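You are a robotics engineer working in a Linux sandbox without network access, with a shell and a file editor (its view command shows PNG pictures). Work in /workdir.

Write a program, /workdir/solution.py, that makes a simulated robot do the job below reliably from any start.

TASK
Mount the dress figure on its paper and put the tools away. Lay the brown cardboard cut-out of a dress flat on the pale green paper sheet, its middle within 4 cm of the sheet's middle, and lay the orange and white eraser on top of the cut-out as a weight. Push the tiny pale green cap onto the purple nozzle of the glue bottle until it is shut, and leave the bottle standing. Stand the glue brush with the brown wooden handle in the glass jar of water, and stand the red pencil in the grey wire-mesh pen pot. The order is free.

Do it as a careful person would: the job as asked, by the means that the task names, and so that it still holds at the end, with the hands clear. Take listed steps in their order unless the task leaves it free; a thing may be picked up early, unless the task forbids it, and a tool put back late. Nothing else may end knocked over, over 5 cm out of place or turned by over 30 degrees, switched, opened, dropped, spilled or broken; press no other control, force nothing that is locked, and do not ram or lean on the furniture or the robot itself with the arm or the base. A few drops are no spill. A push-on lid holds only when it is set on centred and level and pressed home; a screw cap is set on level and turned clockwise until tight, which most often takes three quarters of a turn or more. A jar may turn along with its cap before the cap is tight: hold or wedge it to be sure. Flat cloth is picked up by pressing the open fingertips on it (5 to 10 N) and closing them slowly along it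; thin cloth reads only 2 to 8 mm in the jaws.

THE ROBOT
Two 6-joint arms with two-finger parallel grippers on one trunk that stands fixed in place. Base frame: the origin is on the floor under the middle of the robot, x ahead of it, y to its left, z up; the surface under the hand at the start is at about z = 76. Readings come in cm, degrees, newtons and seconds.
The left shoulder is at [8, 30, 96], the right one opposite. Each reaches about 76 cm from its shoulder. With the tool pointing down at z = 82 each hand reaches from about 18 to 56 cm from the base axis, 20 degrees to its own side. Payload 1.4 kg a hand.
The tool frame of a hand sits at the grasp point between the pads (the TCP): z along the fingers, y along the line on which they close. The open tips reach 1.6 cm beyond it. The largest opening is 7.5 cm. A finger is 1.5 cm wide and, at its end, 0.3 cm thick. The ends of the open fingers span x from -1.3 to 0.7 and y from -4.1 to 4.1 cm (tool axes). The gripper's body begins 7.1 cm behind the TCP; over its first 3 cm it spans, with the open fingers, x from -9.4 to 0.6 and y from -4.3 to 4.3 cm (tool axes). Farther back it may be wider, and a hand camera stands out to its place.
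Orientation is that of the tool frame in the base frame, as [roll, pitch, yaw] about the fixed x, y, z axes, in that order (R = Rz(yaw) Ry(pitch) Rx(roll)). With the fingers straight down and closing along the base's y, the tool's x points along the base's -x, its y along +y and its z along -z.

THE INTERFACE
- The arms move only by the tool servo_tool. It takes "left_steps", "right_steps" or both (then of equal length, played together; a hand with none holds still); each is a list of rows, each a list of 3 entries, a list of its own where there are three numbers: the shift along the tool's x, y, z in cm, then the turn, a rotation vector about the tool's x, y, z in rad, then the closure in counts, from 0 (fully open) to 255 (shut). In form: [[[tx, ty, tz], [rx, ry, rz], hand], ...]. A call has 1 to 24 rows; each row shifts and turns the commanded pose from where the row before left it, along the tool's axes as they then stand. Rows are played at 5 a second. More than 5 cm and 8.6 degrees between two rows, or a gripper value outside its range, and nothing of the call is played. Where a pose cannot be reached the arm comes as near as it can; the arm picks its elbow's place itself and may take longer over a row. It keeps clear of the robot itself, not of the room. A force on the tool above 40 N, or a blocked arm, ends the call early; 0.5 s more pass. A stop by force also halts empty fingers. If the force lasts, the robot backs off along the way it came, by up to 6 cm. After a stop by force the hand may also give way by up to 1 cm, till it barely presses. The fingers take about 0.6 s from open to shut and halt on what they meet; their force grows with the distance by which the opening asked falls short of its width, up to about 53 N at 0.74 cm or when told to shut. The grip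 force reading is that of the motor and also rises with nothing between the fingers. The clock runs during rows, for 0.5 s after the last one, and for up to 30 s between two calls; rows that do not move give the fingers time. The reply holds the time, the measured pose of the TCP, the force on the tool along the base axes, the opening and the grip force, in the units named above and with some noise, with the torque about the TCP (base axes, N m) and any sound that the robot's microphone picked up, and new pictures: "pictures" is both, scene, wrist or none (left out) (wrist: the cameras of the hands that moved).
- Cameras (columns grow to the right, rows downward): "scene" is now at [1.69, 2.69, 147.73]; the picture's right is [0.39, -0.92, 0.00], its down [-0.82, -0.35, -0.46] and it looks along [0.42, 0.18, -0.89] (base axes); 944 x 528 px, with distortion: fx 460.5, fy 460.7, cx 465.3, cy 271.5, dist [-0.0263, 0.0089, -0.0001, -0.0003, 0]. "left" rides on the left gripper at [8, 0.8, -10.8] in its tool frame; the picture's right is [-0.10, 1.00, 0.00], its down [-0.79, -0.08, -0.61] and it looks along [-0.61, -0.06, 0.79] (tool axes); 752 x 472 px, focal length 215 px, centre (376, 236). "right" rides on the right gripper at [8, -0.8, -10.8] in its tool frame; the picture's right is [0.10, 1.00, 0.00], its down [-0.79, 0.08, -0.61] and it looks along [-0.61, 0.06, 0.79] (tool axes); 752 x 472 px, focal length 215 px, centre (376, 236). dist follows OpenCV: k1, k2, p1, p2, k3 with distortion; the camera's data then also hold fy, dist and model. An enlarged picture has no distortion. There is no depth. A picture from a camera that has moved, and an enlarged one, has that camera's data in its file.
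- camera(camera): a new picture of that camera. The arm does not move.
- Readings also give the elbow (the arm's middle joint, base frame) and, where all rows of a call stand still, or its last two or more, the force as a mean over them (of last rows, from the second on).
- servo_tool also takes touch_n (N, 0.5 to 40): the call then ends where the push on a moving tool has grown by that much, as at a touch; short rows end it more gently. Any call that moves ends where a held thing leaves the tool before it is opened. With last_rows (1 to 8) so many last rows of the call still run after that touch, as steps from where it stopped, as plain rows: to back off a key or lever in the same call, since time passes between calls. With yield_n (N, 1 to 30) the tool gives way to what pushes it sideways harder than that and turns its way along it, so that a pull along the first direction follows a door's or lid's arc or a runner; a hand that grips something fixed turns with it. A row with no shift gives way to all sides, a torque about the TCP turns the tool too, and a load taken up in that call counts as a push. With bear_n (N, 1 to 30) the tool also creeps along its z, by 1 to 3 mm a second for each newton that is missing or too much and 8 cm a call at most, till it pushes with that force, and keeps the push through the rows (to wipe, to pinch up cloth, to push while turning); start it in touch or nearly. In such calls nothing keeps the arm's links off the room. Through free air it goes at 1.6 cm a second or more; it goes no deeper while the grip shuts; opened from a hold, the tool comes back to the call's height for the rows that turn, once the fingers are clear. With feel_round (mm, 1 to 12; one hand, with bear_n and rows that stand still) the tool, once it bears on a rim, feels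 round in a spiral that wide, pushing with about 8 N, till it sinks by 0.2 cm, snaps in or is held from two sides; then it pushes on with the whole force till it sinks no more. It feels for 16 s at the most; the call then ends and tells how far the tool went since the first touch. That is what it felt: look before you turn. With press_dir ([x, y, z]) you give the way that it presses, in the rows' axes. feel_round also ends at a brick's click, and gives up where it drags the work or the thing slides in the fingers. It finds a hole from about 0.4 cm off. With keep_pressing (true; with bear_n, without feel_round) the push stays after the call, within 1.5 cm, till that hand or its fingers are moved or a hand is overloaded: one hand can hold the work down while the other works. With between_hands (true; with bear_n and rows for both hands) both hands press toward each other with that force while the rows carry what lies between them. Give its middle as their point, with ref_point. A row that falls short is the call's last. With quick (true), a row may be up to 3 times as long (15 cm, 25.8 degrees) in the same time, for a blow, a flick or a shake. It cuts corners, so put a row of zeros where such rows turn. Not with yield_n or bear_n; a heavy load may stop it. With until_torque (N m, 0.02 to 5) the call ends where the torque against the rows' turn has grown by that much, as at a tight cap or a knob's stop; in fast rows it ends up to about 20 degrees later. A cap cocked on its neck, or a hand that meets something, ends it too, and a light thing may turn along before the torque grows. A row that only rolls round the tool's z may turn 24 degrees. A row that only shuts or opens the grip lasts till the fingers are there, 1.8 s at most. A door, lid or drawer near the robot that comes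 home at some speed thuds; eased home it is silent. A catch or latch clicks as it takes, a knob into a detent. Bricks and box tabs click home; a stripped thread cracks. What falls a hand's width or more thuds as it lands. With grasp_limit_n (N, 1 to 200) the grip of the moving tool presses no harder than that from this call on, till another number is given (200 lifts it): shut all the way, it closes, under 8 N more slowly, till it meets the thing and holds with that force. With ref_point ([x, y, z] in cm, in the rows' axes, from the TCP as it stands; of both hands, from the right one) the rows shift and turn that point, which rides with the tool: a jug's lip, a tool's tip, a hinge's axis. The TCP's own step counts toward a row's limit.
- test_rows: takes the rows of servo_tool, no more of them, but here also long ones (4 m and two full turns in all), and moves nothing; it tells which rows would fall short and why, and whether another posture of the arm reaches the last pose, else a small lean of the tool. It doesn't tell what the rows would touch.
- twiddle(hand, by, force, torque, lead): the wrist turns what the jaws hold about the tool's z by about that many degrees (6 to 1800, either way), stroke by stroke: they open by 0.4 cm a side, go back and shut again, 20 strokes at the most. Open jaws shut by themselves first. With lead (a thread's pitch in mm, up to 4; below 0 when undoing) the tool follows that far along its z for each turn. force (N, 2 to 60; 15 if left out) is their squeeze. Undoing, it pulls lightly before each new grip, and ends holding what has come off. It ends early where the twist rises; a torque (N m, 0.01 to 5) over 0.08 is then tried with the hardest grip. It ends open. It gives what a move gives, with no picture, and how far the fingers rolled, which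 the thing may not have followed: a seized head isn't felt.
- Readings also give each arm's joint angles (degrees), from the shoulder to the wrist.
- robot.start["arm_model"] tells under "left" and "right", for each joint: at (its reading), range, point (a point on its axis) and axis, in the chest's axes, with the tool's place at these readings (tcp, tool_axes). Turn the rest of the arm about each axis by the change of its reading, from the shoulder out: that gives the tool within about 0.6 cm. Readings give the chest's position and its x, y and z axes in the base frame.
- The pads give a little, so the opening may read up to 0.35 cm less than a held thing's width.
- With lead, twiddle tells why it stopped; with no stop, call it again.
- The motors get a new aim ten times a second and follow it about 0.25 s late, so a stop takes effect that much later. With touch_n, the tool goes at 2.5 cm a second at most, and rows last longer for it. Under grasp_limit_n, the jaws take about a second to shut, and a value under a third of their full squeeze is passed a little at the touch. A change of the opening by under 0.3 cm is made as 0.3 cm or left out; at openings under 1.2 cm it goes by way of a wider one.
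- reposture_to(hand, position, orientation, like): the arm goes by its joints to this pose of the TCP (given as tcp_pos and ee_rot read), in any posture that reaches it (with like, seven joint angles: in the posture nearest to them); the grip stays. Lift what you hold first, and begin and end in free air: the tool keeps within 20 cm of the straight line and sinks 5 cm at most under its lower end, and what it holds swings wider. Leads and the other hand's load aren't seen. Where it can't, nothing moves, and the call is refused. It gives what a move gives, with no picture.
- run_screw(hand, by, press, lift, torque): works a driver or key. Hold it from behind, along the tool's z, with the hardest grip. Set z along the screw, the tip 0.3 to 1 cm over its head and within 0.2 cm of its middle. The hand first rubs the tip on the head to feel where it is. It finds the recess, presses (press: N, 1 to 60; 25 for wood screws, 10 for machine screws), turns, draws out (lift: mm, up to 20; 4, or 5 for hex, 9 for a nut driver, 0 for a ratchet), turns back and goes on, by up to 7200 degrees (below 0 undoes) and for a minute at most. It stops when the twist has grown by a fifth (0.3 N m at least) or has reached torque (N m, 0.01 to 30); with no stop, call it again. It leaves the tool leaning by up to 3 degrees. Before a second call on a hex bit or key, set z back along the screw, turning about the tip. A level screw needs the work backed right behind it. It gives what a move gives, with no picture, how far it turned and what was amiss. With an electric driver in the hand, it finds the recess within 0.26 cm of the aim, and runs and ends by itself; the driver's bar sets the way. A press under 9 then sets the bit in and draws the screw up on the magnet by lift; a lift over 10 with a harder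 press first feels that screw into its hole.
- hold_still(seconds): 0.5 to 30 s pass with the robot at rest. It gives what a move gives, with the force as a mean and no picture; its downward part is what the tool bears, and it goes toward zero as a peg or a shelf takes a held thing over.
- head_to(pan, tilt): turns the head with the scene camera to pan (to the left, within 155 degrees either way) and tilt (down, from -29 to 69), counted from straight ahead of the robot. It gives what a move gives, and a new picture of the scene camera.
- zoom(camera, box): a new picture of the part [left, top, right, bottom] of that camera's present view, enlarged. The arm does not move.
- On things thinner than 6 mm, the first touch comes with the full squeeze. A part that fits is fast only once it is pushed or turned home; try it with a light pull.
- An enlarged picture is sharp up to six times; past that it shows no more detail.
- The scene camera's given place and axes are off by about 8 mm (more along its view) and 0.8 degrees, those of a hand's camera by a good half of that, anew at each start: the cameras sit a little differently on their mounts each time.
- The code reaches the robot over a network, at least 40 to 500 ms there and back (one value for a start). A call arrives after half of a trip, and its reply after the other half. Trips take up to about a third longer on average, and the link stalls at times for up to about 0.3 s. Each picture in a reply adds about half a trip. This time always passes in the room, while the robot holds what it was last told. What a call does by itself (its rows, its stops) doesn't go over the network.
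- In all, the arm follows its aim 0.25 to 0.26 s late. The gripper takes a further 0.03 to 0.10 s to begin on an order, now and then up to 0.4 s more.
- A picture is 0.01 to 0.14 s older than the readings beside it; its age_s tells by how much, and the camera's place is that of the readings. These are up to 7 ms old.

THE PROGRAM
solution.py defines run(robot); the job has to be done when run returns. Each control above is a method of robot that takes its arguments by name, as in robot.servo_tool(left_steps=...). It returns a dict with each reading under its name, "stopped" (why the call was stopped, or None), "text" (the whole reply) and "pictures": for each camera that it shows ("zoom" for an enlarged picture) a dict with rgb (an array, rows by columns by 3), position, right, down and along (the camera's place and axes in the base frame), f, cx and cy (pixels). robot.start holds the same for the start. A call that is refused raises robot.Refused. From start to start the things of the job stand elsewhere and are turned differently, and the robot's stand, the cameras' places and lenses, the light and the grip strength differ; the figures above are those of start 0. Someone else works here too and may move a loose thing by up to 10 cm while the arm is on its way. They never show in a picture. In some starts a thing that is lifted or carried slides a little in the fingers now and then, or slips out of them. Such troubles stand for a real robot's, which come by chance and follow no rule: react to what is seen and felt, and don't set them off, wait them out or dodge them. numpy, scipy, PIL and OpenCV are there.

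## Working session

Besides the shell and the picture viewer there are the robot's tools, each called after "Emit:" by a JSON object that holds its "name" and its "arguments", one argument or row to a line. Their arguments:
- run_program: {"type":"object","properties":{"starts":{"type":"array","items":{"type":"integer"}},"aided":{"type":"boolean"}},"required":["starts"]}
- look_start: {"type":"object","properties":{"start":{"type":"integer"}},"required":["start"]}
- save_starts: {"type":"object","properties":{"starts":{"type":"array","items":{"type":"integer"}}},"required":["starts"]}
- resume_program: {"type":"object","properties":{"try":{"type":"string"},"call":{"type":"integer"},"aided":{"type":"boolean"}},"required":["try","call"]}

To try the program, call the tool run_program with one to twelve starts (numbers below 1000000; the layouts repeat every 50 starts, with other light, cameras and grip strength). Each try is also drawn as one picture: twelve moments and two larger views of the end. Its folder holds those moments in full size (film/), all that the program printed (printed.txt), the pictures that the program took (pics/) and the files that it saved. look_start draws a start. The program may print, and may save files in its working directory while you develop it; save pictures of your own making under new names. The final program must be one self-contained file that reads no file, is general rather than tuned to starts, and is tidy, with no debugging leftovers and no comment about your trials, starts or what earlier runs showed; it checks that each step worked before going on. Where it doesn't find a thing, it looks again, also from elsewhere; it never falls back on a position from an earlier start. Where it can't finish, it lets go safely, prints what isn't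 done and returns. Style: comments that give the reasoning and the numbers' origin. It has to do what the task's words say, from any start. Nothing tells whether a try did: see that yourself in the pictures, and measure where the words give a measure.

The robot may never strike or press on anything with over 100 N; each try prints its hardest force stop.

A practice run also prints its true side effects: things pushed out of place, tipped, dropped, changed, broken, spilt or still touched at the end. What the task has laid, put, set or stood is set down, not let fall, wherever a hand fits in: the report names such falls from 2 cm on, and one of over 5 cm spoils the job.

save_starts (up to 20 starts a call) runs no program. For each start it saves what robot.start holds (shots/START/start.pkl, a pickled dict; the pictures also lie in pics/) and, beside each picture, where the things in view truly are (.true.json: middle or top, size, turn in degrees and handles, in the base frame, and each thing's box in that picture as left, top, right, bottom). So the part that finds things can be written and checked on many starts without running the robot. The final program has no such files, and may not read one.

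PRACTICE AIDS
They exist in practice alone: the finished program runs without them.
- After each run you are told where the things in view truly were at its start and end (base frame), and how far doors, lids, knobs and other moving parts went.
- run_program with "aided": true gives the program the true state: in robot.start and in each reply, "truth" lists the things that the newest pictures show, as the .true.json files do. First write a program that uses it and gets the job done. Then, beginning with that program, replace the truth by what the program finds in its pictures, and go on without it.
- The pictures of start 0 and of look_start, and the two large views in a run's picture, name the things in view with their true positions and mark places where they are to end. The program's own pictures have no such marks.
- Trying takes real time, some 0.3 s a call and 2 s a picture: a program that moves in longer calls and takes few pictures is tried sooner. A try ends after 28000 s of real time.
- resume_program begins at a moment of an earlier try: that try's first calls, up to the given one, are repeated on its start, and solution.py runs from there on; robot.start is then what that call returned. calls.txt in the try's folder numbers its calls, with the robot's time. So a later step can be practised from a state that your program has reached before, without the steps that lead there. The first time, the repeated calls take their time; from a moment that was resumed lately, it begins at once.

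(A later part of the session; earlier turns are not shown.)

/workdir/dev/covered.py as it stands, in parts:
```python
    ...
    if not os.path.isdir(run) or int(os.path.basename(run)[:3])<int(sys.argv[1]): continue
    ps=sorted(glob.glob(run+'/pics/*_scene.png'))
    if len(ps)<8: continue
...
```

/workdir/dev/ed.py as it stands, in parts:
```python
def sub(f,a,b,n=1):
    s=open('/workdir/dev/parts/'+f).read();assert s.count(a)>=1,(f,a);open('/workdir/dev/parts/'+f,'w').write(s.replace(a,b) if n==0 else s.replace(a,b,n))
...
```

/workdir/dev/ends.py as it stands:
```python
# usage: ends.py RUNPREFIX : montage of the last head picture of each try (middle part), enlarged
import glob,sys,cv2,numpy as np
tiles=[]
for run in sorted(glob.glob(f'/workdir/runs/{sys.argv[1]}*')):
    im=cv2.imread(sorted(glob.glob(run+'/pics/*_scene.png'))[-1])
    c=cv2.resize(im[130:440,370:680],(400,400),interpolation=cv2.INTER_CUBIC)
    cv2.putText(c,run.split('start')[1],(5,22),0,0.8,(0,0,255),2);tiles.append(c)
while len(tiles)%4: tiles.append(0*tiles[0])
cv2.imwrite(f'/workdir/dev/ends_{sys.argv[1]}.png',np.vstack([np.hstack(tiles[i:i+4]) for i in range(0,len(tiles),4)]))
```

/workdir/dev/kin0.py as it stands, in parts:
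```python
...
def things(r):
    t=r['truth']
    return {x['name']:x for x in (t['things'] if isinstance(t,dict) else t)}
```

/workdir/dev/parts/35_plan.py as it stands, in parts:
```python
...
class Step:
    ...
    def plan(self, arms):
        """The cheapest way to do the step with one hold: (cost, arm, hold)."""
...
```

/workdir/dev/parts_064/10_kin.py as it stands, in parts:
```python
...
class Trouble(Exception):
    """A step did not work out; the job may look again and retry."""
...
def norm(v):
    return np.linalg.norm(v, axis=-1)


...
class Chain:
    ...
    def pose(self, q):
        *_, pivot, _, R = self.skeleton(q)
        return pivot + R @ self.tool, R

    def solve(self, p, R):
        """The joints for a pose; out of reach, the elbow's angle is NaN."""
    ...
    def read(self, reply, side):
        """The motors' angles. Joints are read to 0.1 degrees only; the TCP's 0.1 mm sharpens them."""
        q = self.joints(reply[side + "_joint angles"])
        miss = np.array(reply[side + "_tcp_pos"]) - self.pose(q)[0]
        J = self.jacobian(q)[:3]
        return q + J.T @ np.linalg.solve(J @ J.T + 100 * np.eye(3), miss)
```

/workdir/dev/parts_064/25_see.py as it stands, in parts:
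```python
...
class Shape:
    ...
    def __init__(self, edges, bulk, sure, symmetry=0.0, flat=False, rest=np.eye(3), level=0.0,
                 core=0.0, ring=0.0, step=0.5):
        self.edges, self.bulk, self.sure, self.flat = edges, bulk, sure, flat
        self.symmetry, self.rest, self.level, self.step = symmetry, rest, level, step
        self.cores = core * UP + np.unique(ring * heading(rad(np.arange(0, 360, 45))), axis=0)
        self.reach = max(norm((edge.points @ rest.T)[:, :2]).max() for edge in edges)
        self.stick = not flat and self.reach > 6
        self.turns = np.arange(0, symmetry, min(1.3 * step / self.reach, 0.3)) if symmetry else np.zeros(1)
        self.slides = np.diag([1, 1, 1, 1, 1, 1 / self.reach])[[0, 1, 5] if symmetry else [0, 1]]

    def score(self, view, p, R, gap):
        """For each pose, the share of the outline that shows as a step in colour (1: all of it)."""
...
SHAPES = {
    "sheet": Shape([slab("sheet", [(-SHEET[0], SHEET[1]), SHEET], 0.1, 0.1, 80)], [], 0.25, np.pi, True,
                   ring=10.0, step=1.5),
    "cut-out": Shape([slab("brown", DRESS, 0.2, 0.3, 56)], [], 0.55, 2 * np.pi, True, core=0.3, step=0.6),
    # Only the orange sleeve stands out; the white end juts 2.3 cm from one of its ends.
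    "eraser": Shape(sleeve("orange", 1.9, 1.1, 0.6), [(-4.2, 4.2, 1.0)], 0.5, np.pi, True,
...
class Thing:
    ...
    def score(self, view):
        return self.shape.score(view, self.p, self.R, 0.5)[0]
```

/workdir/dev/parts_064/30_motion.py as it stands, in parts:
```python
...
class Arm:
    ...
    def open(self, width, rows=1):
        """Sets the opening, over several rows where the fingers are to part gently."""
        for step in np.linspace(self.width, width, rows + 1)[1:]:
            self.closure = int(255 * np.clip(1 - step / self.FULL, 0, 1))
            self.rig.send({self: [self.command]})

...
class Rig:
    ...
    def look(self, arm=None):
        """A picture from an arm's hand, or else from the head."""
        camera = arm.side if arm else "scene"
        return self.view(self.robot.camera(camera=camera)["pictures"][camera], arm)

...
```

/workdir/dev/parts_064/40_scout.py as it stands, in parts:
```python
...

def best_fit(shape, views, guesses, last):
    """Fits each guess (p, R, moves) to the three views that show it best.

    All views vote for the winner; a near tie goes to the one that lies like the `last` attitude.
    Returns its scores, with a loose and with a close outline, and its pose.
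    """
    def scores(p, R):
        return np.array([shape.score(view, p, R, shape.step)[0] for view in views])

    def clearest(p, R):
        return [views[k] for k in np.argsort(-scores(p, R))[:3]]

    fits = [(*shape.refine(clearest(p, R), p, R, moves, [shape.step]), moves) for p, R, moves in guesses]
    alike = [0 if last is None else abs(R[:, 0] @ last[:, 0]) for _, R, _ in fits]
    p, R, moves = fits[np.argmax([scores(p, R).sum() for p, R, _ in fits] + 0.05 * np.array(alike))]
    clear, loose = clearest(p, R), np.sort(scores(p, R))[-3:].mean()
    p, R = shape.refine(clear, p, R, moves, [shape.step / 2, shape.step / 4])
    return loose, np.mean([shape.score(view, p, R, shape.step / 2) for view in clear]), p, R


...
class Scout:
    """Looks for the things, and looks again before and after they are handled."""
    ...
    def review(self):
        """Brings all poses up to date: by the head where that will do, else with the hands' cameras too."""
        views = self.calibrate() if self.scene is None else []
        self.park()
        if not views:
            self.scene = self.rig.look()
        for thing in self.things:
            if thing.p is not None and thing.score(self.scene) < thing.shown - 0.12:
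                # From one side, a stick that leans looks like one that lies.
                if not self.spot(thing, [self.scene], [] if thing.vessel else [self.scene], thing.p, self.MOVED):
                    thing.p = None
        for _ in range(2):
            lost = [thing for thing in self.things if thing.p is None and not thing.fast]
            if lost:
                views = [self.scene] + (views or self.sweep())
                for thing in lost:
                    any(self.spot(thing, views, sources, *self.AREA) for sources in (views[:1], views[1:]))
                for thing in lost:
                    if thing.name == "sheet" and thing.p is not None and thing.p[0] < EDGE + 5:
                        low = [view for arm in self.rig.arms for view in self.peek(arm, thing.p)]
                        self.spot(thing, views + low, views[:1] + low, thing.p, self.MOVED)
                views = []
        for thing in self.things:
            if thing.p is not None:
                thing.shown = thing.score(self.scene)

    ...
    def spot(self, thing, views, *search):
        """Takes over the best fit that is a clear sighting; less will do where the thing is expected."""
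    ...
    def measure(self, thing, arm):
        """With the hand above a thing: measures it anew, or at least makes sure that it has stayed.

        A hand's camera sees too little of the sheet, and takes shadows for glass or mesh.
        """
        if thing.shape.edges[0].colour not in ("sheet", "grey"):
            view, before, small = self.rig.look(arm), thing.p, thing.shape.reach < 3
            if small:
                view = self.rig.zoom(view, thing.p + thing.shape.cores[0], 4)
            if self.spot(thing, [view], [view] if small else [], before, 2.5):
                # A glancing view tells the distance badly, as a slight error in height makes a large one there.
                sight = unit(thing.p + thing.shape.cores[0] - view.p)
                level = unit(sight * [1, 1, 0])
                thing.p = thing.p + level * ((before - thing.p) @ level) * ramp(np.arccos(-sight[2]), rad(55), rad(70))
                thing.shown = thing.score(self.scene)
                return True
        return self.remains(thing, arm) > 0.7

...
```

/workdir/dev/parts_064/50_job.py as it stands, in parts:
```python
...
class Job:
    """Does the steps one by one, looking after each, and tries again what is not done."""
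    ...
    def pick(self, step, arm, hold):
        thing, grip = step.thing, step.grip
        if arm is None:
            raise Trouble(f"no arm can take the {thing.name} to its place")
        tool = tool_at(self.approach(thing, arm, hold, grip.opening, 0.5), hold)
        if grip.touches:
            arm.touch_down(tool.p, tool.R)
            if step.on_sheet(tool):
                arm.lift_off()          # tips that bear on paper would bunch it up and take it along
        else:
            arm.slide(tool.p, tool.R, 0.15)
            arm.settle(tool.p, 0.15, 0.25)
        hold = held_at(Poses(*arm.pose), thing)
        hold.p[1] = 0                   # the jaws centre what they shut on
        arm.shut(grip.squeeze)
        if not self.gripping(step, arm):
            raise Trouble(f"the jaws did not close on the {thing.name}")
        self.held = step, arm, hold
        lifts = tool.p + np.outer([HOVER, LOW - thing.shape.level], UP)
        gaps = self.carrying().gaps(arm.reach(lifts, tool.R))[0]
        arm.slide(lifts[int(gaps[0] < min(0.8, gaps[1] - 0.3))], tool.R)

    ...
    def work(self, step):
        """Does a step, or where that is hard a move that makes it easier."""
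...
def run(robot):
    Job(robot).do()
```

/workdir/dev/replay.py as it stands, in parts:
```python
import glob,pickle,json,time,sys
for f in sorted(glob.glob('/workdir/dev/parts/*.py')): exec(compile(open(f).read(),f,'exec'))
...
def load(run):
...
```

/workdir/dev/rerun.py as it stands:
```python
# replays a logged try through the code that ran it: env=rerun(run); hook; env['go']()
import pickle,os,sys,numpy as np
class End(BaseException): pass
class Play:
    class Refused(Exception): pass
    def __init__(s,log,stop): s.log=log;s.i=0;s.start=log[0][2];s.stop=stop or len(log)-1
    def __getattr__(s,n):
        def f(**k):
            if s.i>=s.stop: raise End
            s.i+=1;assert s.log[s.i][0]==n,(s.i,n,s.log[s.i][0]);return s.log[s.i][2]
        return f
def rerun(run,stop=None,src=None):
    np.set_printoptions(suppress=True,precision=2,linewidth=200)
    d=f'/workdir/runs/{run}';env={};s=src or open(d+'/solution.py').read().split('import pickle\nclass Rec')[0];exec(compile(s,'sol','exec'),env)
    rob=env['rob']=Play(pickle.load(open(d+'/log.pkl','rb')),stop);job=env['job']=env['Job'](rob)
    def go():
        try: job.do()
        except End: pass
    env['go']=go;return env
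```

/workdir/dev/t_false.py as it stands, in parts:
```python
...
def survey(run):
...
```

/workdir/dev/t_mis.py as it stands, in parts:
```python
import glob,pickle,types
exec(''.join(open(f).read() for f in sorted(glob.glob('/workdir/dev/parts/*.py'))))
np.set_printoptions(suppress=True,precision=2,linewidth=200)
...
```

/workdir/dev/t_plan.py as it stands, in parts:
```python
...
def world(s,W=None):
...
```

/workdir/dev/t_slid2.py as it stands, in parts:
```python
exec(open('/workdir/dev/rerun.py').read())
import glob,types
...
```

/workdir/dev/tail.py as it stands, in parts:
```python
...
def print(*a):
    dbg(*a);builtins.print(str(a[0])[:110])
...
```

```bash
cd /workdir; grep -n "def view" -A16 dev/parts/30_motion.py; grep -n "def note" -A22 dev/parts/30_motion.py; sed -n 1,140p dev/parts/20_calib.py
```

```text
203:    def view(self, picture, arm=None, white=None):
204-        if arm:
205-            return View(picture, lambda view: self.calibration.hand_camera_pose(arm, view.motors + view.sag),
206-                        arm, white)
207-        given = camera_pose(picture)
208-        return View(picture, lambda view: self.calibration.scene_pose(given), white=white)
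209-
210-    def look(self, arm=None):
211-        """A picture from an arm's hand, or else from the head."""
212-        camera = arm.side if arm else "scene"
213-        return self.view(self.robot.camera(camera=camera)["pictures"][camera], arm)
214-
215-    def zoom(self, view, point, radius):
216-        """An enlargement that shows `radius` round a point; the camera must not have moved since `view`."""
217-        half = np.clip(view.f[0] * radius / norm(point - view.p), view.size[1] / 12, view.size[1] / 2)
218-        half = half * view.size / view.size[1]
219-        middle = np.clip(view.project(point), half, view.size - half)
174:    def note(self, reply):
175-        self.reply = reply
176-        self.heard.append(reply.get("heard") or "")
177-        for arm in self.arms:
178-            arm.motors = arm.nominal.read(reply, arm.side)
179-
180-    def call(self, move, **arguments):
181-        """Makes a move and notes its readings; a move that is refused or cut short is trouble."""
182-        try:
183-            self.note(move(**arguments))
184-        except self.robot.Refused as refusal:
185-            raise Trouble(refusal) from None
186-        if self.reply["stopped"] or "out of reach" in self.reply["text"]:
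187-            for arm in self.arms:       # the robot has put its commands back to where the arms are
188-                arm.command, arm.anchored = arm.motors, False
189-            raise Trouble(self.reply["stopped"] or "a pose was out of reach")
190-
191-    def send(self, commands, rest=0, **options):
192-        """Plays each arm's commands, all arms together, then `rest` still rows."""
193-        rows = {arm: arm.rows(own) for arm, own in commands.items()}
194-        count = max(map(len, rows.values())) + rest
195-        for arm, own in rows.items():
196-            own += [[[0, 0, 0], [0, 0, 0], arm.closure]] * (count - len(own))


# ---------------------------------------------------------------- pictures and calibration

def log_colours(rgb):
    """Three log levels for each pixel: lightness, green against red and blue, and red against blue."""
    red, green, blue = np.moveaxis(np.log(blur(rgb.astype(np.float32), 0.7) + 8), -1, 0)
    return np.stack([(red + green + blue) / 3, green - (red + blue) / 2, red - blue], -1)


def table_white(rgb, levels):
    """The white table's levels: it is the least green of what is bright, as the sheet is nearly as bright."""
    peak = rgb[::5, ::5].max(-1)
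    bright = levels[::5, ::5][peak <= max(249, peak.min())]
    bright = bright[bright[:, 0] >= np.percentile(bright[:, 0], 65)]
    return np.median(bright[bright[:, 1] <= np.median(bright[:, 1])], 0)


# How much a pixel is of a colour, from its levels less the table's. Shadows change the lightness only.
COLOURS = {
    # Where a black hand may hide the sheet there is no telling, or its rim would pass for the sheet's.
    "sheet": lambda light, green, warm: np.where(
        light > -1.05, ramp(green, 0.01, 0.13) * ramp(np.abs(warm + 0.13), 0.33, 0.18), np.nan),
    "mint": lambda light, green, warm: ramp(green, 0.005, 0.09) * ramp(warm, 0.3, 0.15) * ramp(light, -1.6, -1.2),
    "label": lambda light, green, warm: ramp(green, 0.04, 0.15) * ramp(light, -0.5, -0.9) * ramp(warm, 0.2, 0.05),
    # The blurred rim of a yellow thing is brown too, so nothing both warm and green may be near.
    "brown": lambda light, green, warm: (
        ramp(warm, 0.08, 0.45) * ramp(warm, 1.1, 0.8) * ramp(np.abs(green - 0.04), 0.2, 0.1)
        * ramp(cv2.dilate(np.minimum(green, warm / 3), np.ones((7, 7))), 0.2, 0.14)),
    # Glare pales orange to salmon, which is as warm as cardboard but less green.
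    "orange": lambda light, green, warm: ramp(green, -0.22, -0.1) * np.maximum(
        ramp(warm, 0.45, 1.2), ramp(warm, 0.1, 0.4) * ramp(green, 0.0, -0.04)),
    "red": lambda light, green, warm: ramp(green, -0.03, -0.28) * ramp(warm, 0.1, 0.4),
    "purple": lambda light, green, warm: ramp(green, -0.02, -0.17) * ramp(warm, 0.3, 0.1) * ramp(light, -0.3, -0.8),
    # The collar's side mirrors the bottle's green shoulder, and is then only darker and less green than that.
    "collar": lambda light, green, warm: ramp(green, 0.05, -0.01) * ramp(light, -0.2, -0.6),
    "grey": lambda light, green, warm: (ramp(light, 0.3, -1.1) * ramp(light, -2.0, -1.5)
                                        * ramp(np.hypot(2 * green, warm), 0.4, 0.22)),
    "bare": lambda light, green, warm: ((np.hypot(2 * green, warm) < 0.17) & (light > -0.8)
                                        & (blur(np.abs(light - blur(light, 3.0)), 1.5) < 0.04)),
}


class View:
    """A picture without distortion. `place` gives the camera's pose as now calibrated."""

    def __init__(self, picture, place, arm=None, white=None):
        self.rgb, self.place, self.arm = picture["rgb"], place, arm
        if arm:
            self.motors, self.sag = arm.motors, np.zeros(6)
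        self.f = np.array([picture["f"], picture.get("fy", picture["f"])], float)
        self.c = np.array([picture["cx"], picture["cy"]], float)
        self.size = np.array(self.rgb.shape[1::-1])
        if np.any(picture.get("dist", 0)):
            K = np.array([[self.f[0], 0, self.c[0]], [0, self.f[1], self.c[1]], [0, 0, 1]])
            self.rgb = cv2.undistort(self.rgb, K, np.array(picture["dist"], float))
        self.levels, self.maps = log_colours(self.rgb), {}
        self.white = table_white(self.rgb, self.levels) if white is None else white
        self.update()

    def update(self):
        self.p, self.R = self.place(self)

    def image(self, local):
        """The pixels of points given in the camera's axes."""
        return local[..., :2] / np.maximum(local[..., 2:], 1e-3) * self.f + self.c

    def project(self, points):
        return self.image((np.asarray(points) - self.p) @ self.R)

    def local_rays(self, pixels):
        xy = (np.asarray(pixels, float) - self.c) / self.f
        return np.concatenate([xy, np.ones_like(xy[..., :1])], -1)

    def hit(self, pixels, z):
        """Where the pixels' rays meet the height z."""
        rays = self.local_rays(pixels) @ self.R.T
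        return self.p + rays * ((z - self.p[2]) / np.minimum(rays[..., 2], -1e-3))[..., None]

    def holds(self, pixels, margin=0):
        return np.all((pixels >= margin) & (pixels <= self.size - 1 - margin), -1)

    def pixels(self):
        return np.stack(np.meshgrid(np.arange(self.size[0]), np.arange(self.size[1])), -1)

    def colour(self, name):
        """A map of how much each pixel is of one of the COLOURS. Three are kept: no thing has more."""
        if name not in self.maps:
            self.maps = dict(list(self.maps.items())[-2:])
            self.maps[name] = COLOURS[name](*np.moveaxis(self.levels - self.white, -1, 0)).astype(np.float32)
            if name == "sheet":         # nor behind the robot's plate, which may shine as brightly as the table
                behind = [self.hit(self.pixels(), z)[..., 0] < EDGE + 0.5 for z in PLATE_LEVELS]
                self.maps[name][np.any(behind, 0)] = np.nan
        return self.maps[name]

    def veiled(self, centres, radii):
        """A copy that is blank wherever one of the spheres would be seen."""
        blank = covered(unit(self.local_rays(self.pixels()[2::4, 2::4]) @ self.R.T), centres - self.p, radii)
        other = copy.copy(self)
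        other.levels, other.maps = self.levels.copy(), {}
        other.levels[cv2.resize(np.uint8(blank), self.size.tolist()) > 0] = np.nan
        return other


def camera_pose(picture):
    u, _, vt = np.linalg.svd(np.column_stack([picture[k] for k in ("right", "down", "along")]))
    return np.array(picture["position"], float), u @ vt


def sample(image, pixels, border=0.0):
    """Bilinear samples of an image at an array of pixels of any shape."""
    flat = np.clip(pixels, -9999, 9999).reshape(-1, 2).astype(np.float32)
    padded = np.resize(flat, (-(-len(flat) // 1024), 1024, 2))      # remap limits a side's length
    out = cv2.remap(image, padded, None, cv2.INTER_LINEAR, borderValue=(border,) * 4)
    return out.reshape((-1,) + image.shape[2:])[:len(flat)].reshape(pixels.shape[:-1] + image.shape[2:])


def blur(image, sigma):
    return cv2.GaussianBlur(image, (0, 0), sigma)


def texture(rgb):
    """Band-passed log colour, which the cameras' gains and casts drop out of."""
    level = np.log(rgb.astype(np.float32) + 25)
    return blur(level, 1.0) - blur(level, 4.0)


def fingertip(view, due):
    """The pixel of a fingertip due near `due`: the top of the dark wedge that rises from below."""
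    offsets = np.stack(np.meshgrid(np.arange(-16, 16, 0.25), np.arange(-14, 24, 0.25)), -1)
    level = sample(view.rgb.mean(-1, dtype=np.float32), due + offsets)
    dark, light = np.percentile(level[-20:], 15), np.median(level[:30])
    labels, _ = ndimage.label(level < (dark + light) / 2)
    rows, columns = np.nonzero(labels == np.bincount(labels[-1], minlength=2)[1:].argmax() + 1)
    if light < 2 * dark or len(rows) == 0 or rows.min() == 0:
        return None
    top = rows < rows.min() + 6
    return due + offsets[rows.min(), 0] + [0.25 * columns[top].mean(), 0]
```

```bash
cd /workdir; cat > dev/t_569.py <<'E'
exec(open('/workdir/dev/rerun.py').read())
from PIL import Image;import glob,time,json
src=''.join(open(f).read() for f in sorted(glob.glob('/workdir/dev/parts/*.py')))
env=rerun('066_start569',src=src);log=env['rob'].log;D='/workdir/runs/065_start569/pics/'
names=sorted(n for n in os.listdir(D) if n.endswith('png') and '000'<n[:3]<='023')
def pic(n):
    p=json.load(open(D+n.replace('png','json')));p['rgb']=np.array(Image.open(D+n).convert('RGB'));return p
k=0;job=env['job'];rig=job.rig
for n,a,r in log[1:]:
    for c,p in r.get('pictures',{}).items():
        new=pic(names[k]);k+=1
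        new['old']=env['camera_pose'](p);r['pictures'][c]=new
view=rig.view
def view2(picture,arm=None,white=None):
    if arm:      # shift the readings by what the camera's given pose differs
        p0,R0=picture['old'];p1,R1=env['camera_pose'](picture);p,R=arm.nominal.pose(arm.motors);D_=R1@R0.T
        q=arm.nominal.solve(p1+D_@(p-p0),D_@R);q0=arm.nominal.solve(p,R);print(np.degrees(q-q0));arm.motors=arm.motors+q-q0
    return view(picture,arm,white)
rig.view=view2
bf=env['best_fit']
def g(*a):
    r=bf(*a);print(f'   fit {r[0]:.3f} {r[1]:.2f}',r[2]);return r
env['best_fit']=g
job.scout.park=lambda:None
job.scout.review()
c=job.things[-1];print(c.p,c.shape is c.shapes[0],c.shown)
for n in ('053','079','103','104'):
    v=view(pic(n+'_scene.png'));print(n,c.score(v));
    if c.score(v)<c.shown-.12: print(job.scout.spot(c,[v],[v],c.p,13),c.p)
    c.shown=c.score(v)
print(job.steps[2].plan(rig.arms)[:2],job.things[0].p)
E
python3 dev/t_569.py
```

```text
[ 0.28 -0.03 -0.22  0.08  0.52  0.38]
[ 0.07 -0.33  0.34 -0.21 -0.03  0.1 ]
[ 0.05  0.02 -0.03  0.26  0.08  0.01]
[-0.29 -0.13  0.14 -0.   -0.03  0.22]
[ 0.04  0.21 -0.    0.17  0.   -0.28]
[ 0.01  0.01  0.11  0.01 -0.06 -0.19]
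[ 0.03  0.08 -0.2   0.2  -0.02  0.15]
[ 0.01 -0.28  0.51  0.06  0.14  0.09]
[-0.08 -0.49  1.68 -0.51 -0.14  0.1 ]
[-0.   -0.22  0.32  0.06  0.02 -0.02]
   fit 0.702 0.49 [36.55  8.27 76.  ]
   fit 0.826 0.77 [71.3   9.37 76.  ]
   fit 0.592 0.52 [59.95  2.22 76.  ]
   fit 0.883 0.87 [ 38.75 -12.78  76.  ]
   fit 0.949 0.90 [ 55.55 -19.29  76.  ]
   fit 0.961 0.89 [ 76.15 -20.05  76.6 ]
   fit 0.971 0.95 [45.09 18.81 76.4 ]
   fit 0.950 0.90 [42.22 35.84 76.6 ]
   fit 0.406 0.28 [41.32  7.58 76.  ]
   fit 0.724 0.52 [89.47 25.34 76.75]
   fit 0.883 0.73 [43.12  9.19 76.  ]
   fit 0.730 0.52 [89.32 22.49 76.75]
[43.12  9.19 76.  ] True 0.5123923
053 0.52846885
079 0.5279169
103 0.5186595
104 0.5214848
(np.float64(0.1657963594406649), <Arm object at 0x7f93c20042f0>) [36.55  8.27 76.  ]
```

```bash
cd /workdir; cat >> dev/t_569.py <<'E'
np=env['np'];S=env['SHAPES']
for shape,p in (('fallen cap',[89.4,25,76.75]),('cap',[87.6,30,76.])):
    c.shape=S[shape];c.p=np.array(p);c.R=c.shape.rest;t=time.process_time()
    try: job.work(job.steps[2])
    except env['Trouble'] as e: print(shape,e,time.process_time()-t)
# spread of the false score under tiny changes of the readings
V=[]
E
python3 dev/t_569.py | tail -2; cat > dev/t_569b.py <<'E'
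src_=open('/workdir/dev/t_569.py').read().split("job.scout.review()")[0].replace("print(np.degrees(q-q0));","").replace("arm.motors+q-q0","arm.motors+q-q0+RNG.normal(0,np.radians(.04),6)").replace("print(f'   fit {r[0]:.3f} {r[1]:.2f}',r[2])","F.append((round(r[0],3),r[2][:2].round(1)))")
import numpy as np,sys
for seed in range(int(sys.argv[1]),int(sys.argv[2])):
    RNG=np.random.default_rng(seed);F=[];exec(src_);job.scout.review();print(seed,F[8:],job.things[-1].p,flush=True)
E
nproc; (timeout 200 python3 dev/t_569b.py 0 6 & timeout 200 python3 dev/t_569b.py 6 12; wait)
```

```text
fallen cap no arm can take the cap to its place 0.11802163099999952
cap no arm can take the cap to its place 0.9889577909999989
2
6 [(np.float32(0.366), array([41.3,  7.6])), (np.float32(0.723), array([89.4, 25.3])), (np.float32(0.893), array([43.2,  9.3])), (np.float32(0.733), array([89.4, 22.3]))] [43.16  9.27 76.  ]
0 [(np.float32(0.364), array([40.3,  7.7])), (np.float32(0.724), array([89.5, 25.4])), (np.float32(0.882), array([43.1,  9.2])), (np.float32(0.728), array([89.2, 22.3]))] [43.14  9.19 76.  ]
1 [(np.float32(0.406), array([41.3,  7.6])), (np.float32(0.723), array([89.5, 24.6])), (np.float32(0.89), array([43.1,  9.2])), (np.float32(0.731), array([89.4, 24.4]))] [43.08  9.19 76.  ]
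7 [(np.float32(0.406), array([41.3,  7.6])), (np.float32(0.722), array([89.5, 25.3])), (np.float32(0.886), array([43.1,  9.2])), (np.float32(0.731), array([89.3, 22.5]))] [43.12  9.21 76.  ]
8 [(np.float32(0.37), array([40.4,  7.7])), (np.float32(0.723), array([89.6, 25.4])), (np.float32(0.892), array([43.2,  9.3])), (np.float32(0.731), array([89.5, 24.9]))] [43.19  9.32 76.  ]
2 [(np.float32(0.368), array([40.3,  7.7])), (np.float32(0.743), array([89.8, 26.4])), (np.float32(0.894), array([43.2,  9.2])), (np.float32(0.741), array([89.3, 22.5]))] [43.16  9.19 76.  ]
3 [(np.float32(0.408), array([41.3,  7.6])), (np.float32(0.724), array([89.5, 24.7])), (np.float32(0.894), array([43.2,  9.3])), (np.float32(0.668), array([89.4, 21.3]))] [43.17  9.29 76.  ]
9 [(np.float32(0.404), array([41.3,  7.6])), (np.float32(0.724), array([89.5, 25.3])), (np.float32(0.892), array([43.1,  9.3])), (np.float32(0.746), array([89.3, 22.3]))] [43.12  9.29 76.  ]
10 [(np.float32(0.367), array([40.3,  7.7])), (np.float32(0.759), array([89.8, 28.7])), (np.float32(0.891), array([43.1,  9.3])), (np.float32(0.724), array([89.4, 24.4]))] [43.14  9.32 76.  ]
4 [(np.float32(0.408), array([41.3,  7.6])), (np.float32(0.724), array([89.5, 24.7])), (np.float32(0.891), array([43.1,  9.3])), (np.float32(0.701), array([89.5, 23.1]))] [43.1   9.32 76.  ]
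11 [(np.float32(0.37), array([40.4,  7.7])), (np.float32(0.724), array([89.6, 24.7])), (np.float32(0.895), array([43.2,  9.3])), (np.float32(0.625), array([89.2, 20.4]))] [43.17  9.32 76.  ]
5 [(np.float32(0.366), array([40.3,  7.6])), (np.float32(0.724), array([89.4, 25.4])), (np.float32(0.897), array([43.2,  9.3])), (np.float32(0.728), array([89.4, 24.4]))] [43.16  9.29 76.  ]
```

```bash
cd /workdir; time timeout 550 python3 dev/t_false.py 066_start569,066_start562,037_start47,037_start480,037_start481 "bottle,pot,jar,cut-out,eraser,pencil,brush,cap,fallen cap"
```

```text
037_start478 bottle 0.86/0.63 x 0.70/0.53 [45  9] | pot 0.83/0.79 x 0.18/0.12 [97 15] | jar 0.68/0.61 x 0.28/0.24 [45  8] | cut-out 0.94/0.91 x 0.29/0.19 [33 57] | eraser 0.91/0.79 x 0.48/0.32 [ 81 -27] | pencil 1.00/0.97 x 0.45/0.34 [ 77 -51] | brush 0.98/0.92 x 0.41/0.30 [ 52 -22] | cap 0.94/0.85 x 0.53/0.35 [83 23] | fallen cap 0.83/0.67 x 0.74/0.60 [83 23]
037_start479 bottle 0.67/0.44 x 0.25/0.16 [ 35 -54] | pot 0.79/0.72 x 0.29/0.24 [33 -9] | jar 0.61/0.58 x 0.36/0.26 [ 41 -35] | cut-out 0.81/0.75 x 0.30/0.22 [82  4] | eraser 0.93/0.86 x 0.28/0.23 [37  8] | pencil 0.98/0.90 x 0.00/0.00 [0 0] | brush 0.98/0.88 x 0.49/0.37 [45 31] | cap 0.89/0.72 x 0.65/0.48 [77 13] | fallen cap 0.72/0.50 x 0.77/0.58 [78 14]
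037_start480 bottle 0.78/0.50 x 0.38/0.24 [ 83 -33] | pot 0.83/0.74 x 0.18/0.12 [99 14] | jar 0.60/0.51 x 0.31/0.23 [70  8] | cut-out 0.95/0.89 x 0.29/0.22 [65 57] | eraser 0.95/0.78 x 0.45/0.29 [ 80 -27] | pencil 1.00/0.99 x 0.00/0.00 [0 0] | brush 0.93/0.86 x 0.42/0.28 [ 55 -24] | cap 0.92/0.80 x 0.44/0.29 [81 23] | fallen cap 0.79/0.52 x 0.69/0.49 [81 22]
037_start481 bottle 0.68/0.61 x 0.31/0.23 [ 83 -40] | pot 0.79/0.74 x 0.24/0.18 [47 -5] | jar 0.52/0.42 x 0.32/0.26 [64  1] | cut-out 0.94/0.88 x 0.29/0.20 [27 52] | eraser 0.91/0.85 x 0.42/0.26 [ 76 -31] | pencil 0.99/0.91 x 0.00/0.00 [0 0] | brush 0.95/0.90 x 0.41/0.32 [ 54 -18] | cap 0.90/0.77 x 0.57/0.38 [77 18] | fallen cap 0.82/0.61 x 0.72/0.60 [79 22]
066_start562 bottle 0.70/0.50 x 0.32/0.22 [ 83 -31] | pot 0.86/0.79 x 0.22/0.16 [52 -6] | jar 0.71/0.56 x 0.32/0.23 [31  8] | cut-out 0.95/0.91 x 0.27/0.23 [62 35] | eraser 0.95/0.81 x 0.38/0.25 [ 81 -31] | pencil 1.00/0.95 x 0.00/0.00 [0 0] | brush 0.94/0.84 x 0.36/0.31 [ 50 -26] | cap 0.94/0.81 x 0.60/0.39 [82 18] | fallen cap 0.86/0.67 x 0.73/0.58 [84 23]
066_start569 bottle 0.70/0.46 x 0.30/0.21 [ 86 -35] | pot 0.82/0.77 x 0.25/0.18 [60  2] | jar 0.59/0.49 x 0.33/0.26 [73 10] | cut-out 0.95/0.90 x 0.24/0.17 [42 37] | eraser 0.96/0.91 x 0.38/0.24 [ 85 -28] | pencil 1.00/0.96 x 0.00/0.00 [0 0] | brush 0.96/0.90 x 0.43/0.31 [ 55 -18] | cap 0.90/0.75 x 0.49/0.36 [77 25] | fallen cap 0.76/0.51 x 0.70/0.57 [89 23]
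real	0m59.758s
user	1m55.561s
sys	0m1.793s
```

```bash
cd /workdir; python3 - <<'E'
exec(open('dev/ed.py').read())
sub('40_scout.py','''                    any(self.spot(thing, views, sources, *self.AREA) for sources in (views[:1], views[1:]))
''','''                    # A small thing may be hidden from the head, and the rim of a green thing then passes for it.
                    stages = [views] if thing.shape.small else [views[:1], views[1:]]
                    any(self.spot(thing, views, sources, *self.AREA) for sources in stages)
''')
sub('40_scout.py','''            view, before, small = self.rig.look(arm), thing.p, thing.shape.reach < 3
''','''            view, before, small = self.rig.look(arm), thing.p, thing.shape.small
''')
sub('25_see.py','''        self.stick = not flat and self.reach > 6
''','''        self.stick, self.small = not flat and self.reach > 6, self.reach < 3
''')
sub('50_job.py','''        if arm is None:
            raise Trouble(f"no arm can take the {thing.name} to its place")
''','''        if arm is None:
            thing.p = None              # the sighting may have been false, so it is sought afresh
            raise Trouble(f"no arm can take the {thing.name} to its place")
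''')
E
cat > dev/t_first.py <<'E'
# first review of logged runs through the present parts
exec(open('/workdir/dev/t_plan.py').read().split("if __name__")[0])
import multiprocessing as mp
cv2.setNumThreads(1)
exec(open('/workdir/dev/t_false.py').read().split("def one")[0].split("cv2.setNumThreads(1)")[1])
def one(run):
    rig,views=survey(run);W=world(int(run.split('start')[1])%50);job=Job(rig.robot);sc=Scout(rig,job.things);t0=time.process_time()
    def cal(): sc.scene=views[0];return views[1:]
    sc.calibrate=cal;sc.park=lambda:None;sc.peek=lambda *a:[];sc.sweep=lambda:views[1:];sc.review()
    e={t.name:(t.p-W[t.name].p)[:2] for t in job.things if t.p is not None and W[t.name].p is not None};m=np.median(list(e.values()),0)
    return run[14:]+' '+' '.join(f"{t.name[:3]}{'*'*(t.shape is not t.shapes[0])} {norm(e[t.name]-m):.1f}" if t.name in e else t.name+' NONE' for t in job.things)+f' {time.process_time()-t0:.0f}s'
if __name__=='__main__':
    runs=sorted(r for p in sys.argv[1].split(',') for r in glob.glob(f'/workdir/runs/{p}*') if os.path.exists(r+'/log.pkl'))
    with mp.Pool(2) as P:
        for l in P.imap(one,runs): print(l,flush=True)
E
sed -i 's/^import glob,pickle,json,time,sys/import glob,pickle,json,time,sys,os/' dev/replay.py; python3 -c "
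exec(open('dev/replay.py').read());print({k:(round(float(s.reach),1),s.small) for k,s in SHAPES.items()})"; time timeout 570 python3 dev/t_first.py 066,037,036,035
```

```text
{'sheet': (18.0, np.False_), 'cut-out': (8.8, np.False_), 'eraser': (2.1, np.True_), 'pencil': (6.7, np.False_), 'brush': (9.2, np.False_), 'cap': (0.8, np.True_), 'fallen cap': (2.3, np.True_), 'bottle': (2.0, np.True_), 'shut bottle': (2.0, np.True_), 'jar': (3.3, np.False_), 'pot': (4.2, np.False_)}
035_start450 bot 0.3 pot 0.3 jar 0.2 she 0.4 cut 0.0 era 0.0 pen 0.4 bru 0.3 cap 0.1 10s
035_start453 bot 0.3 pot 0.2 jar 0.0 she 0.3 cut 0.2 era 0.1 pen 0.1 bru 0.1 cap 0.1 8s
035_start460 bot 0.1 pot 0.1 jar 0.0 she 0.5 cut 0.1 era 0.1 pen 0.5 bru 0.4 cap 0.2 8s
035_start461 bot 0.1 pot 0.0 jar 0.0 she 0.3 cut 0.1 era 0.1 pen 0.2 bru 0.3 cap 0.1 9s
035_start462 bot 0.2 pot 0.1 jar 0.1 she 0.2 cut 0.2 era 0.1 pen 0.1 bru 0.1 cap 0.0 10s
035_start463 bot 0.2 pot 0.2 jar 0.1 she 0.2 cut 0.2 era 0.1 pen 0.1 bru 0.3 cap 0.1 8s
035_start464 bot 0.2 pot 0.2 jar 0.1 she 0.3 cut 0.1 era 0.1 pen 0.2 bru 0.2 cap 0.1 9s
035_start465 bot 0.0 pot 0.2 jar 0.0 she 0.2 cut 0.3 era 0.2 pen 0.1 bru 0.3 cap 0.2 9s
035_start466 bot 0.0 pot 0.3 jar 0.0 she 0.1 cut 0.1 era 0.2 pen 0.3 bru 0.3 cap 0.2 8s
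035_start467 bot 0.3 pot 0.1 jar 0.0 she 0.1 cut 0.3 era 0.1 pen 0.4 bru 0.5 cap 0.2 9s
036_start468 bot 0.2 pot 0.1 jar 0.2 she 0.2 cut 0.1 era 0.2 pen 0.2 bru 0.2 cap 0.2 9s
036_start469 bot 0.3 pot 0.4 jar 0.2 she 0.1 cut 0.2 era 0.2 pen 0.2 bru 0.5 cap 0.2 11s
036_start470 bot 0.1 pot 0.1 jar 0.0 she 0.2 cut 0.1 era 0.2 pen 0.1 bru 0.2 cap 0.1 9s
036_start471 bot 0.2 pot 0.1 jar 0.1 she 0.2 cut 0.1 era 0.1 pen 0.2 bru 0.2 cap 0.1 9s
036_start472 bot 0.3 pot 0.2 jar 0.0 she 0.1 cut 0.1 era 0.1 pen 0.0 bru 0.2 cap 0.1 9s
036_start473 bot 0.0 pot 0.2 jar 0.0 she 0.2 cut 0.1 era 0.1 pen 0.3 bru 0.4 cap 0.1 9s
036_start474 bot 0.1 pot 0.1 jar 0.2 she 0.1 cut 0.2 era 0.3 pen 0.1 bru 0.1 cap 0.2 10s
036_start475 bot 0.2 pot 0.0 jar 0.1 she 0.3 cut 0.1 era 0.0 pen 0.1 bru 0.2 cap 0.1 10s
036_start476 bot 0.1 pot 0.1 jar 0.1 she 0.0 cut 0.2 era 0.1 pen 0.2 bru 0.1 cap 0.1 9s
036_start477 bot 0.9 pot 0.1 jar 0.1 she 0.2 cut 0.1 era 0.0 pen 0.6 bru 0.2 cap 0.1 8s
037_start478 bot 0.3 pot 0.1 jar 0.0 she 0.1 cut 0.1 era 0.2 pen 0.1 bru 0.1 cap 0.0 9s
037_start479 bot 0.3 pot 0.2 jar 0.1 she 0.1 cut 0.1 era 0.3 pen 0.6 bru 0.4 cap 0.1 8s
037_start480 bot 0.2 pot 0.1 jar 0.0 she 0.0 cut 0.1 era 0.0 pen 0.1 bru 0.1 cap 0.0 10s
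037_start481 bot 0.2 pot 0.0 jar 0.0 she 0.2 cut 0.2 era 0.1 pen 0.3 bru 0.4 cap 0.1 9s
037_start482 bot 0.2 pot 0.1 jar 0.0 she 0.2 cut 0.2 era 0.1 pen 0.2 bru 0.1 cap 0.0 9s
037_start483 bot 0.1 pot 0.1 jar 0.2 she 0.2 cut 0.2 era 0.3 pen 0.2 bru 0.3 cap 0.1 10s
037_start484 bot 0.2 pot 0.1 jar 0.1 she 0.2 cut 0.1 era 0.1 pen 0.2 bru 0.2 cap 0.0 9s
037_start485 bot 0.4 pot 0.0 jar 0.1 she 0.1 cut 0.1 era 0.2 pen 0.2 bru 0.1 cap 0.0 8s
037_start486 bot 0.2 pot 0.1 jar 0.1 she 0.3 cut 0.0 era 0.1 pen 0.1 bru 0.2 cap 0.2 9s
037_start487 bot 0.1 pot 0.2 jar 0.1 she 0.1 cut 0.1 era 0.0 pen 0.1 bru 0.2 cap 0.1 9s
037_start492 bot 0.2 pot 0.1 jar 0.1 she 0.3 cut 0.4 era 0.1 pen 0.3 bru 0.4 cap 0.2 10s
066_start319 bot 0.2 pot 0.1 jar 0.1 she 0.2 cut 0.3 era 0.4 pen 0.2 bru 0.4 cap 0.1 10s
066_start369 bot 0.2 pot 0.3 jar 0.1 she 0.4 cut 0.5 era 0.6 pen 0.2 bru 0.5 cap 0.2 10s
066_start419 bot 0.3 pot 0.1 jar 0.1 she 0.1 cut 0.2 era 0.4 pen 0.1 bru 0.2 cap 0.1 9s
066_start469 bot 0.1 pot 0.2 jar 0.0 she 0.2 cut 0.4 era 0.4 pen 0.2 bru 0.4 cap 0.2 9s
066_start512 bot 0.7 pot 0.0 jar 0.1 she 0.3 cut 0.2 era 0.1 pen 0.1 bru 0.2 cap 0.0 9s
066_start519 bot 0.2 pot 0.0 jar 0.0 she 0.2 cut 0.3 era 0.3 pen 0.2 bru 0.4 cap 0.3 10s
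066_start562 bot 0.6 pot 0.0 jar 0.1 she 0.3 cut 0.1 era 0.1 pen 0.0 bru 0.1 cap 0.0 8s
066_start569 bot 0.3 pot 0.3 jar 0.1 she 0.2 cut 0.3 era 0.4 pen 0.2 bru 0.5 cap 0.1 9s
real	5m1.955s
user	9m35.497s
sys	0m9.488s
```

```bash
cd /workdir; python3 - <<'E'
exec(open('dev/ed.py').read())
sub('40_scout.py','''# A small thing may be hidden from the head, and the rim of a green thing then passes for it.''','''# A small thing may be hidden from the head, and another's blurred rim would then pass for it.''')
E
cat dev/parts/*.py > solution.py; awk 'length>120' solution.py; diff solution.py dev/final_064.py; cp solution.py dev/final_067.py; cp -r dev/parts dev/parts_067; python3 dev/ends.py 065
```

```text
560c560
<         self.stick, self.small = not flat and self.reach > 6, self.reach < 3
---
>         self.stick = not flat and self.reach > 6
1643,1645c1643
<                     # A small thing may be hidden from the head, and another's blurred rim would then pass for it.
<                     stages = [views] if thing.shape.small else [views[:1], views[1:]]
<                     any(self.spot(thing, views, sources, *self.AREA) for sources in stages)
---
>                     any(self.spot(thing, views, sources, *self.AREA) for sources in (views[:1], views[1:]))
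1715c1713
<             view, before, small = self.rig.look(arm), thing.p, thing.shape.small
---
>             view, before, small = self.rig.look(arm), thing.p, thing.shape.reach < 3
1838d1835
<             thing.p = None              # the sighting may have been false, so it is sought afresh
```

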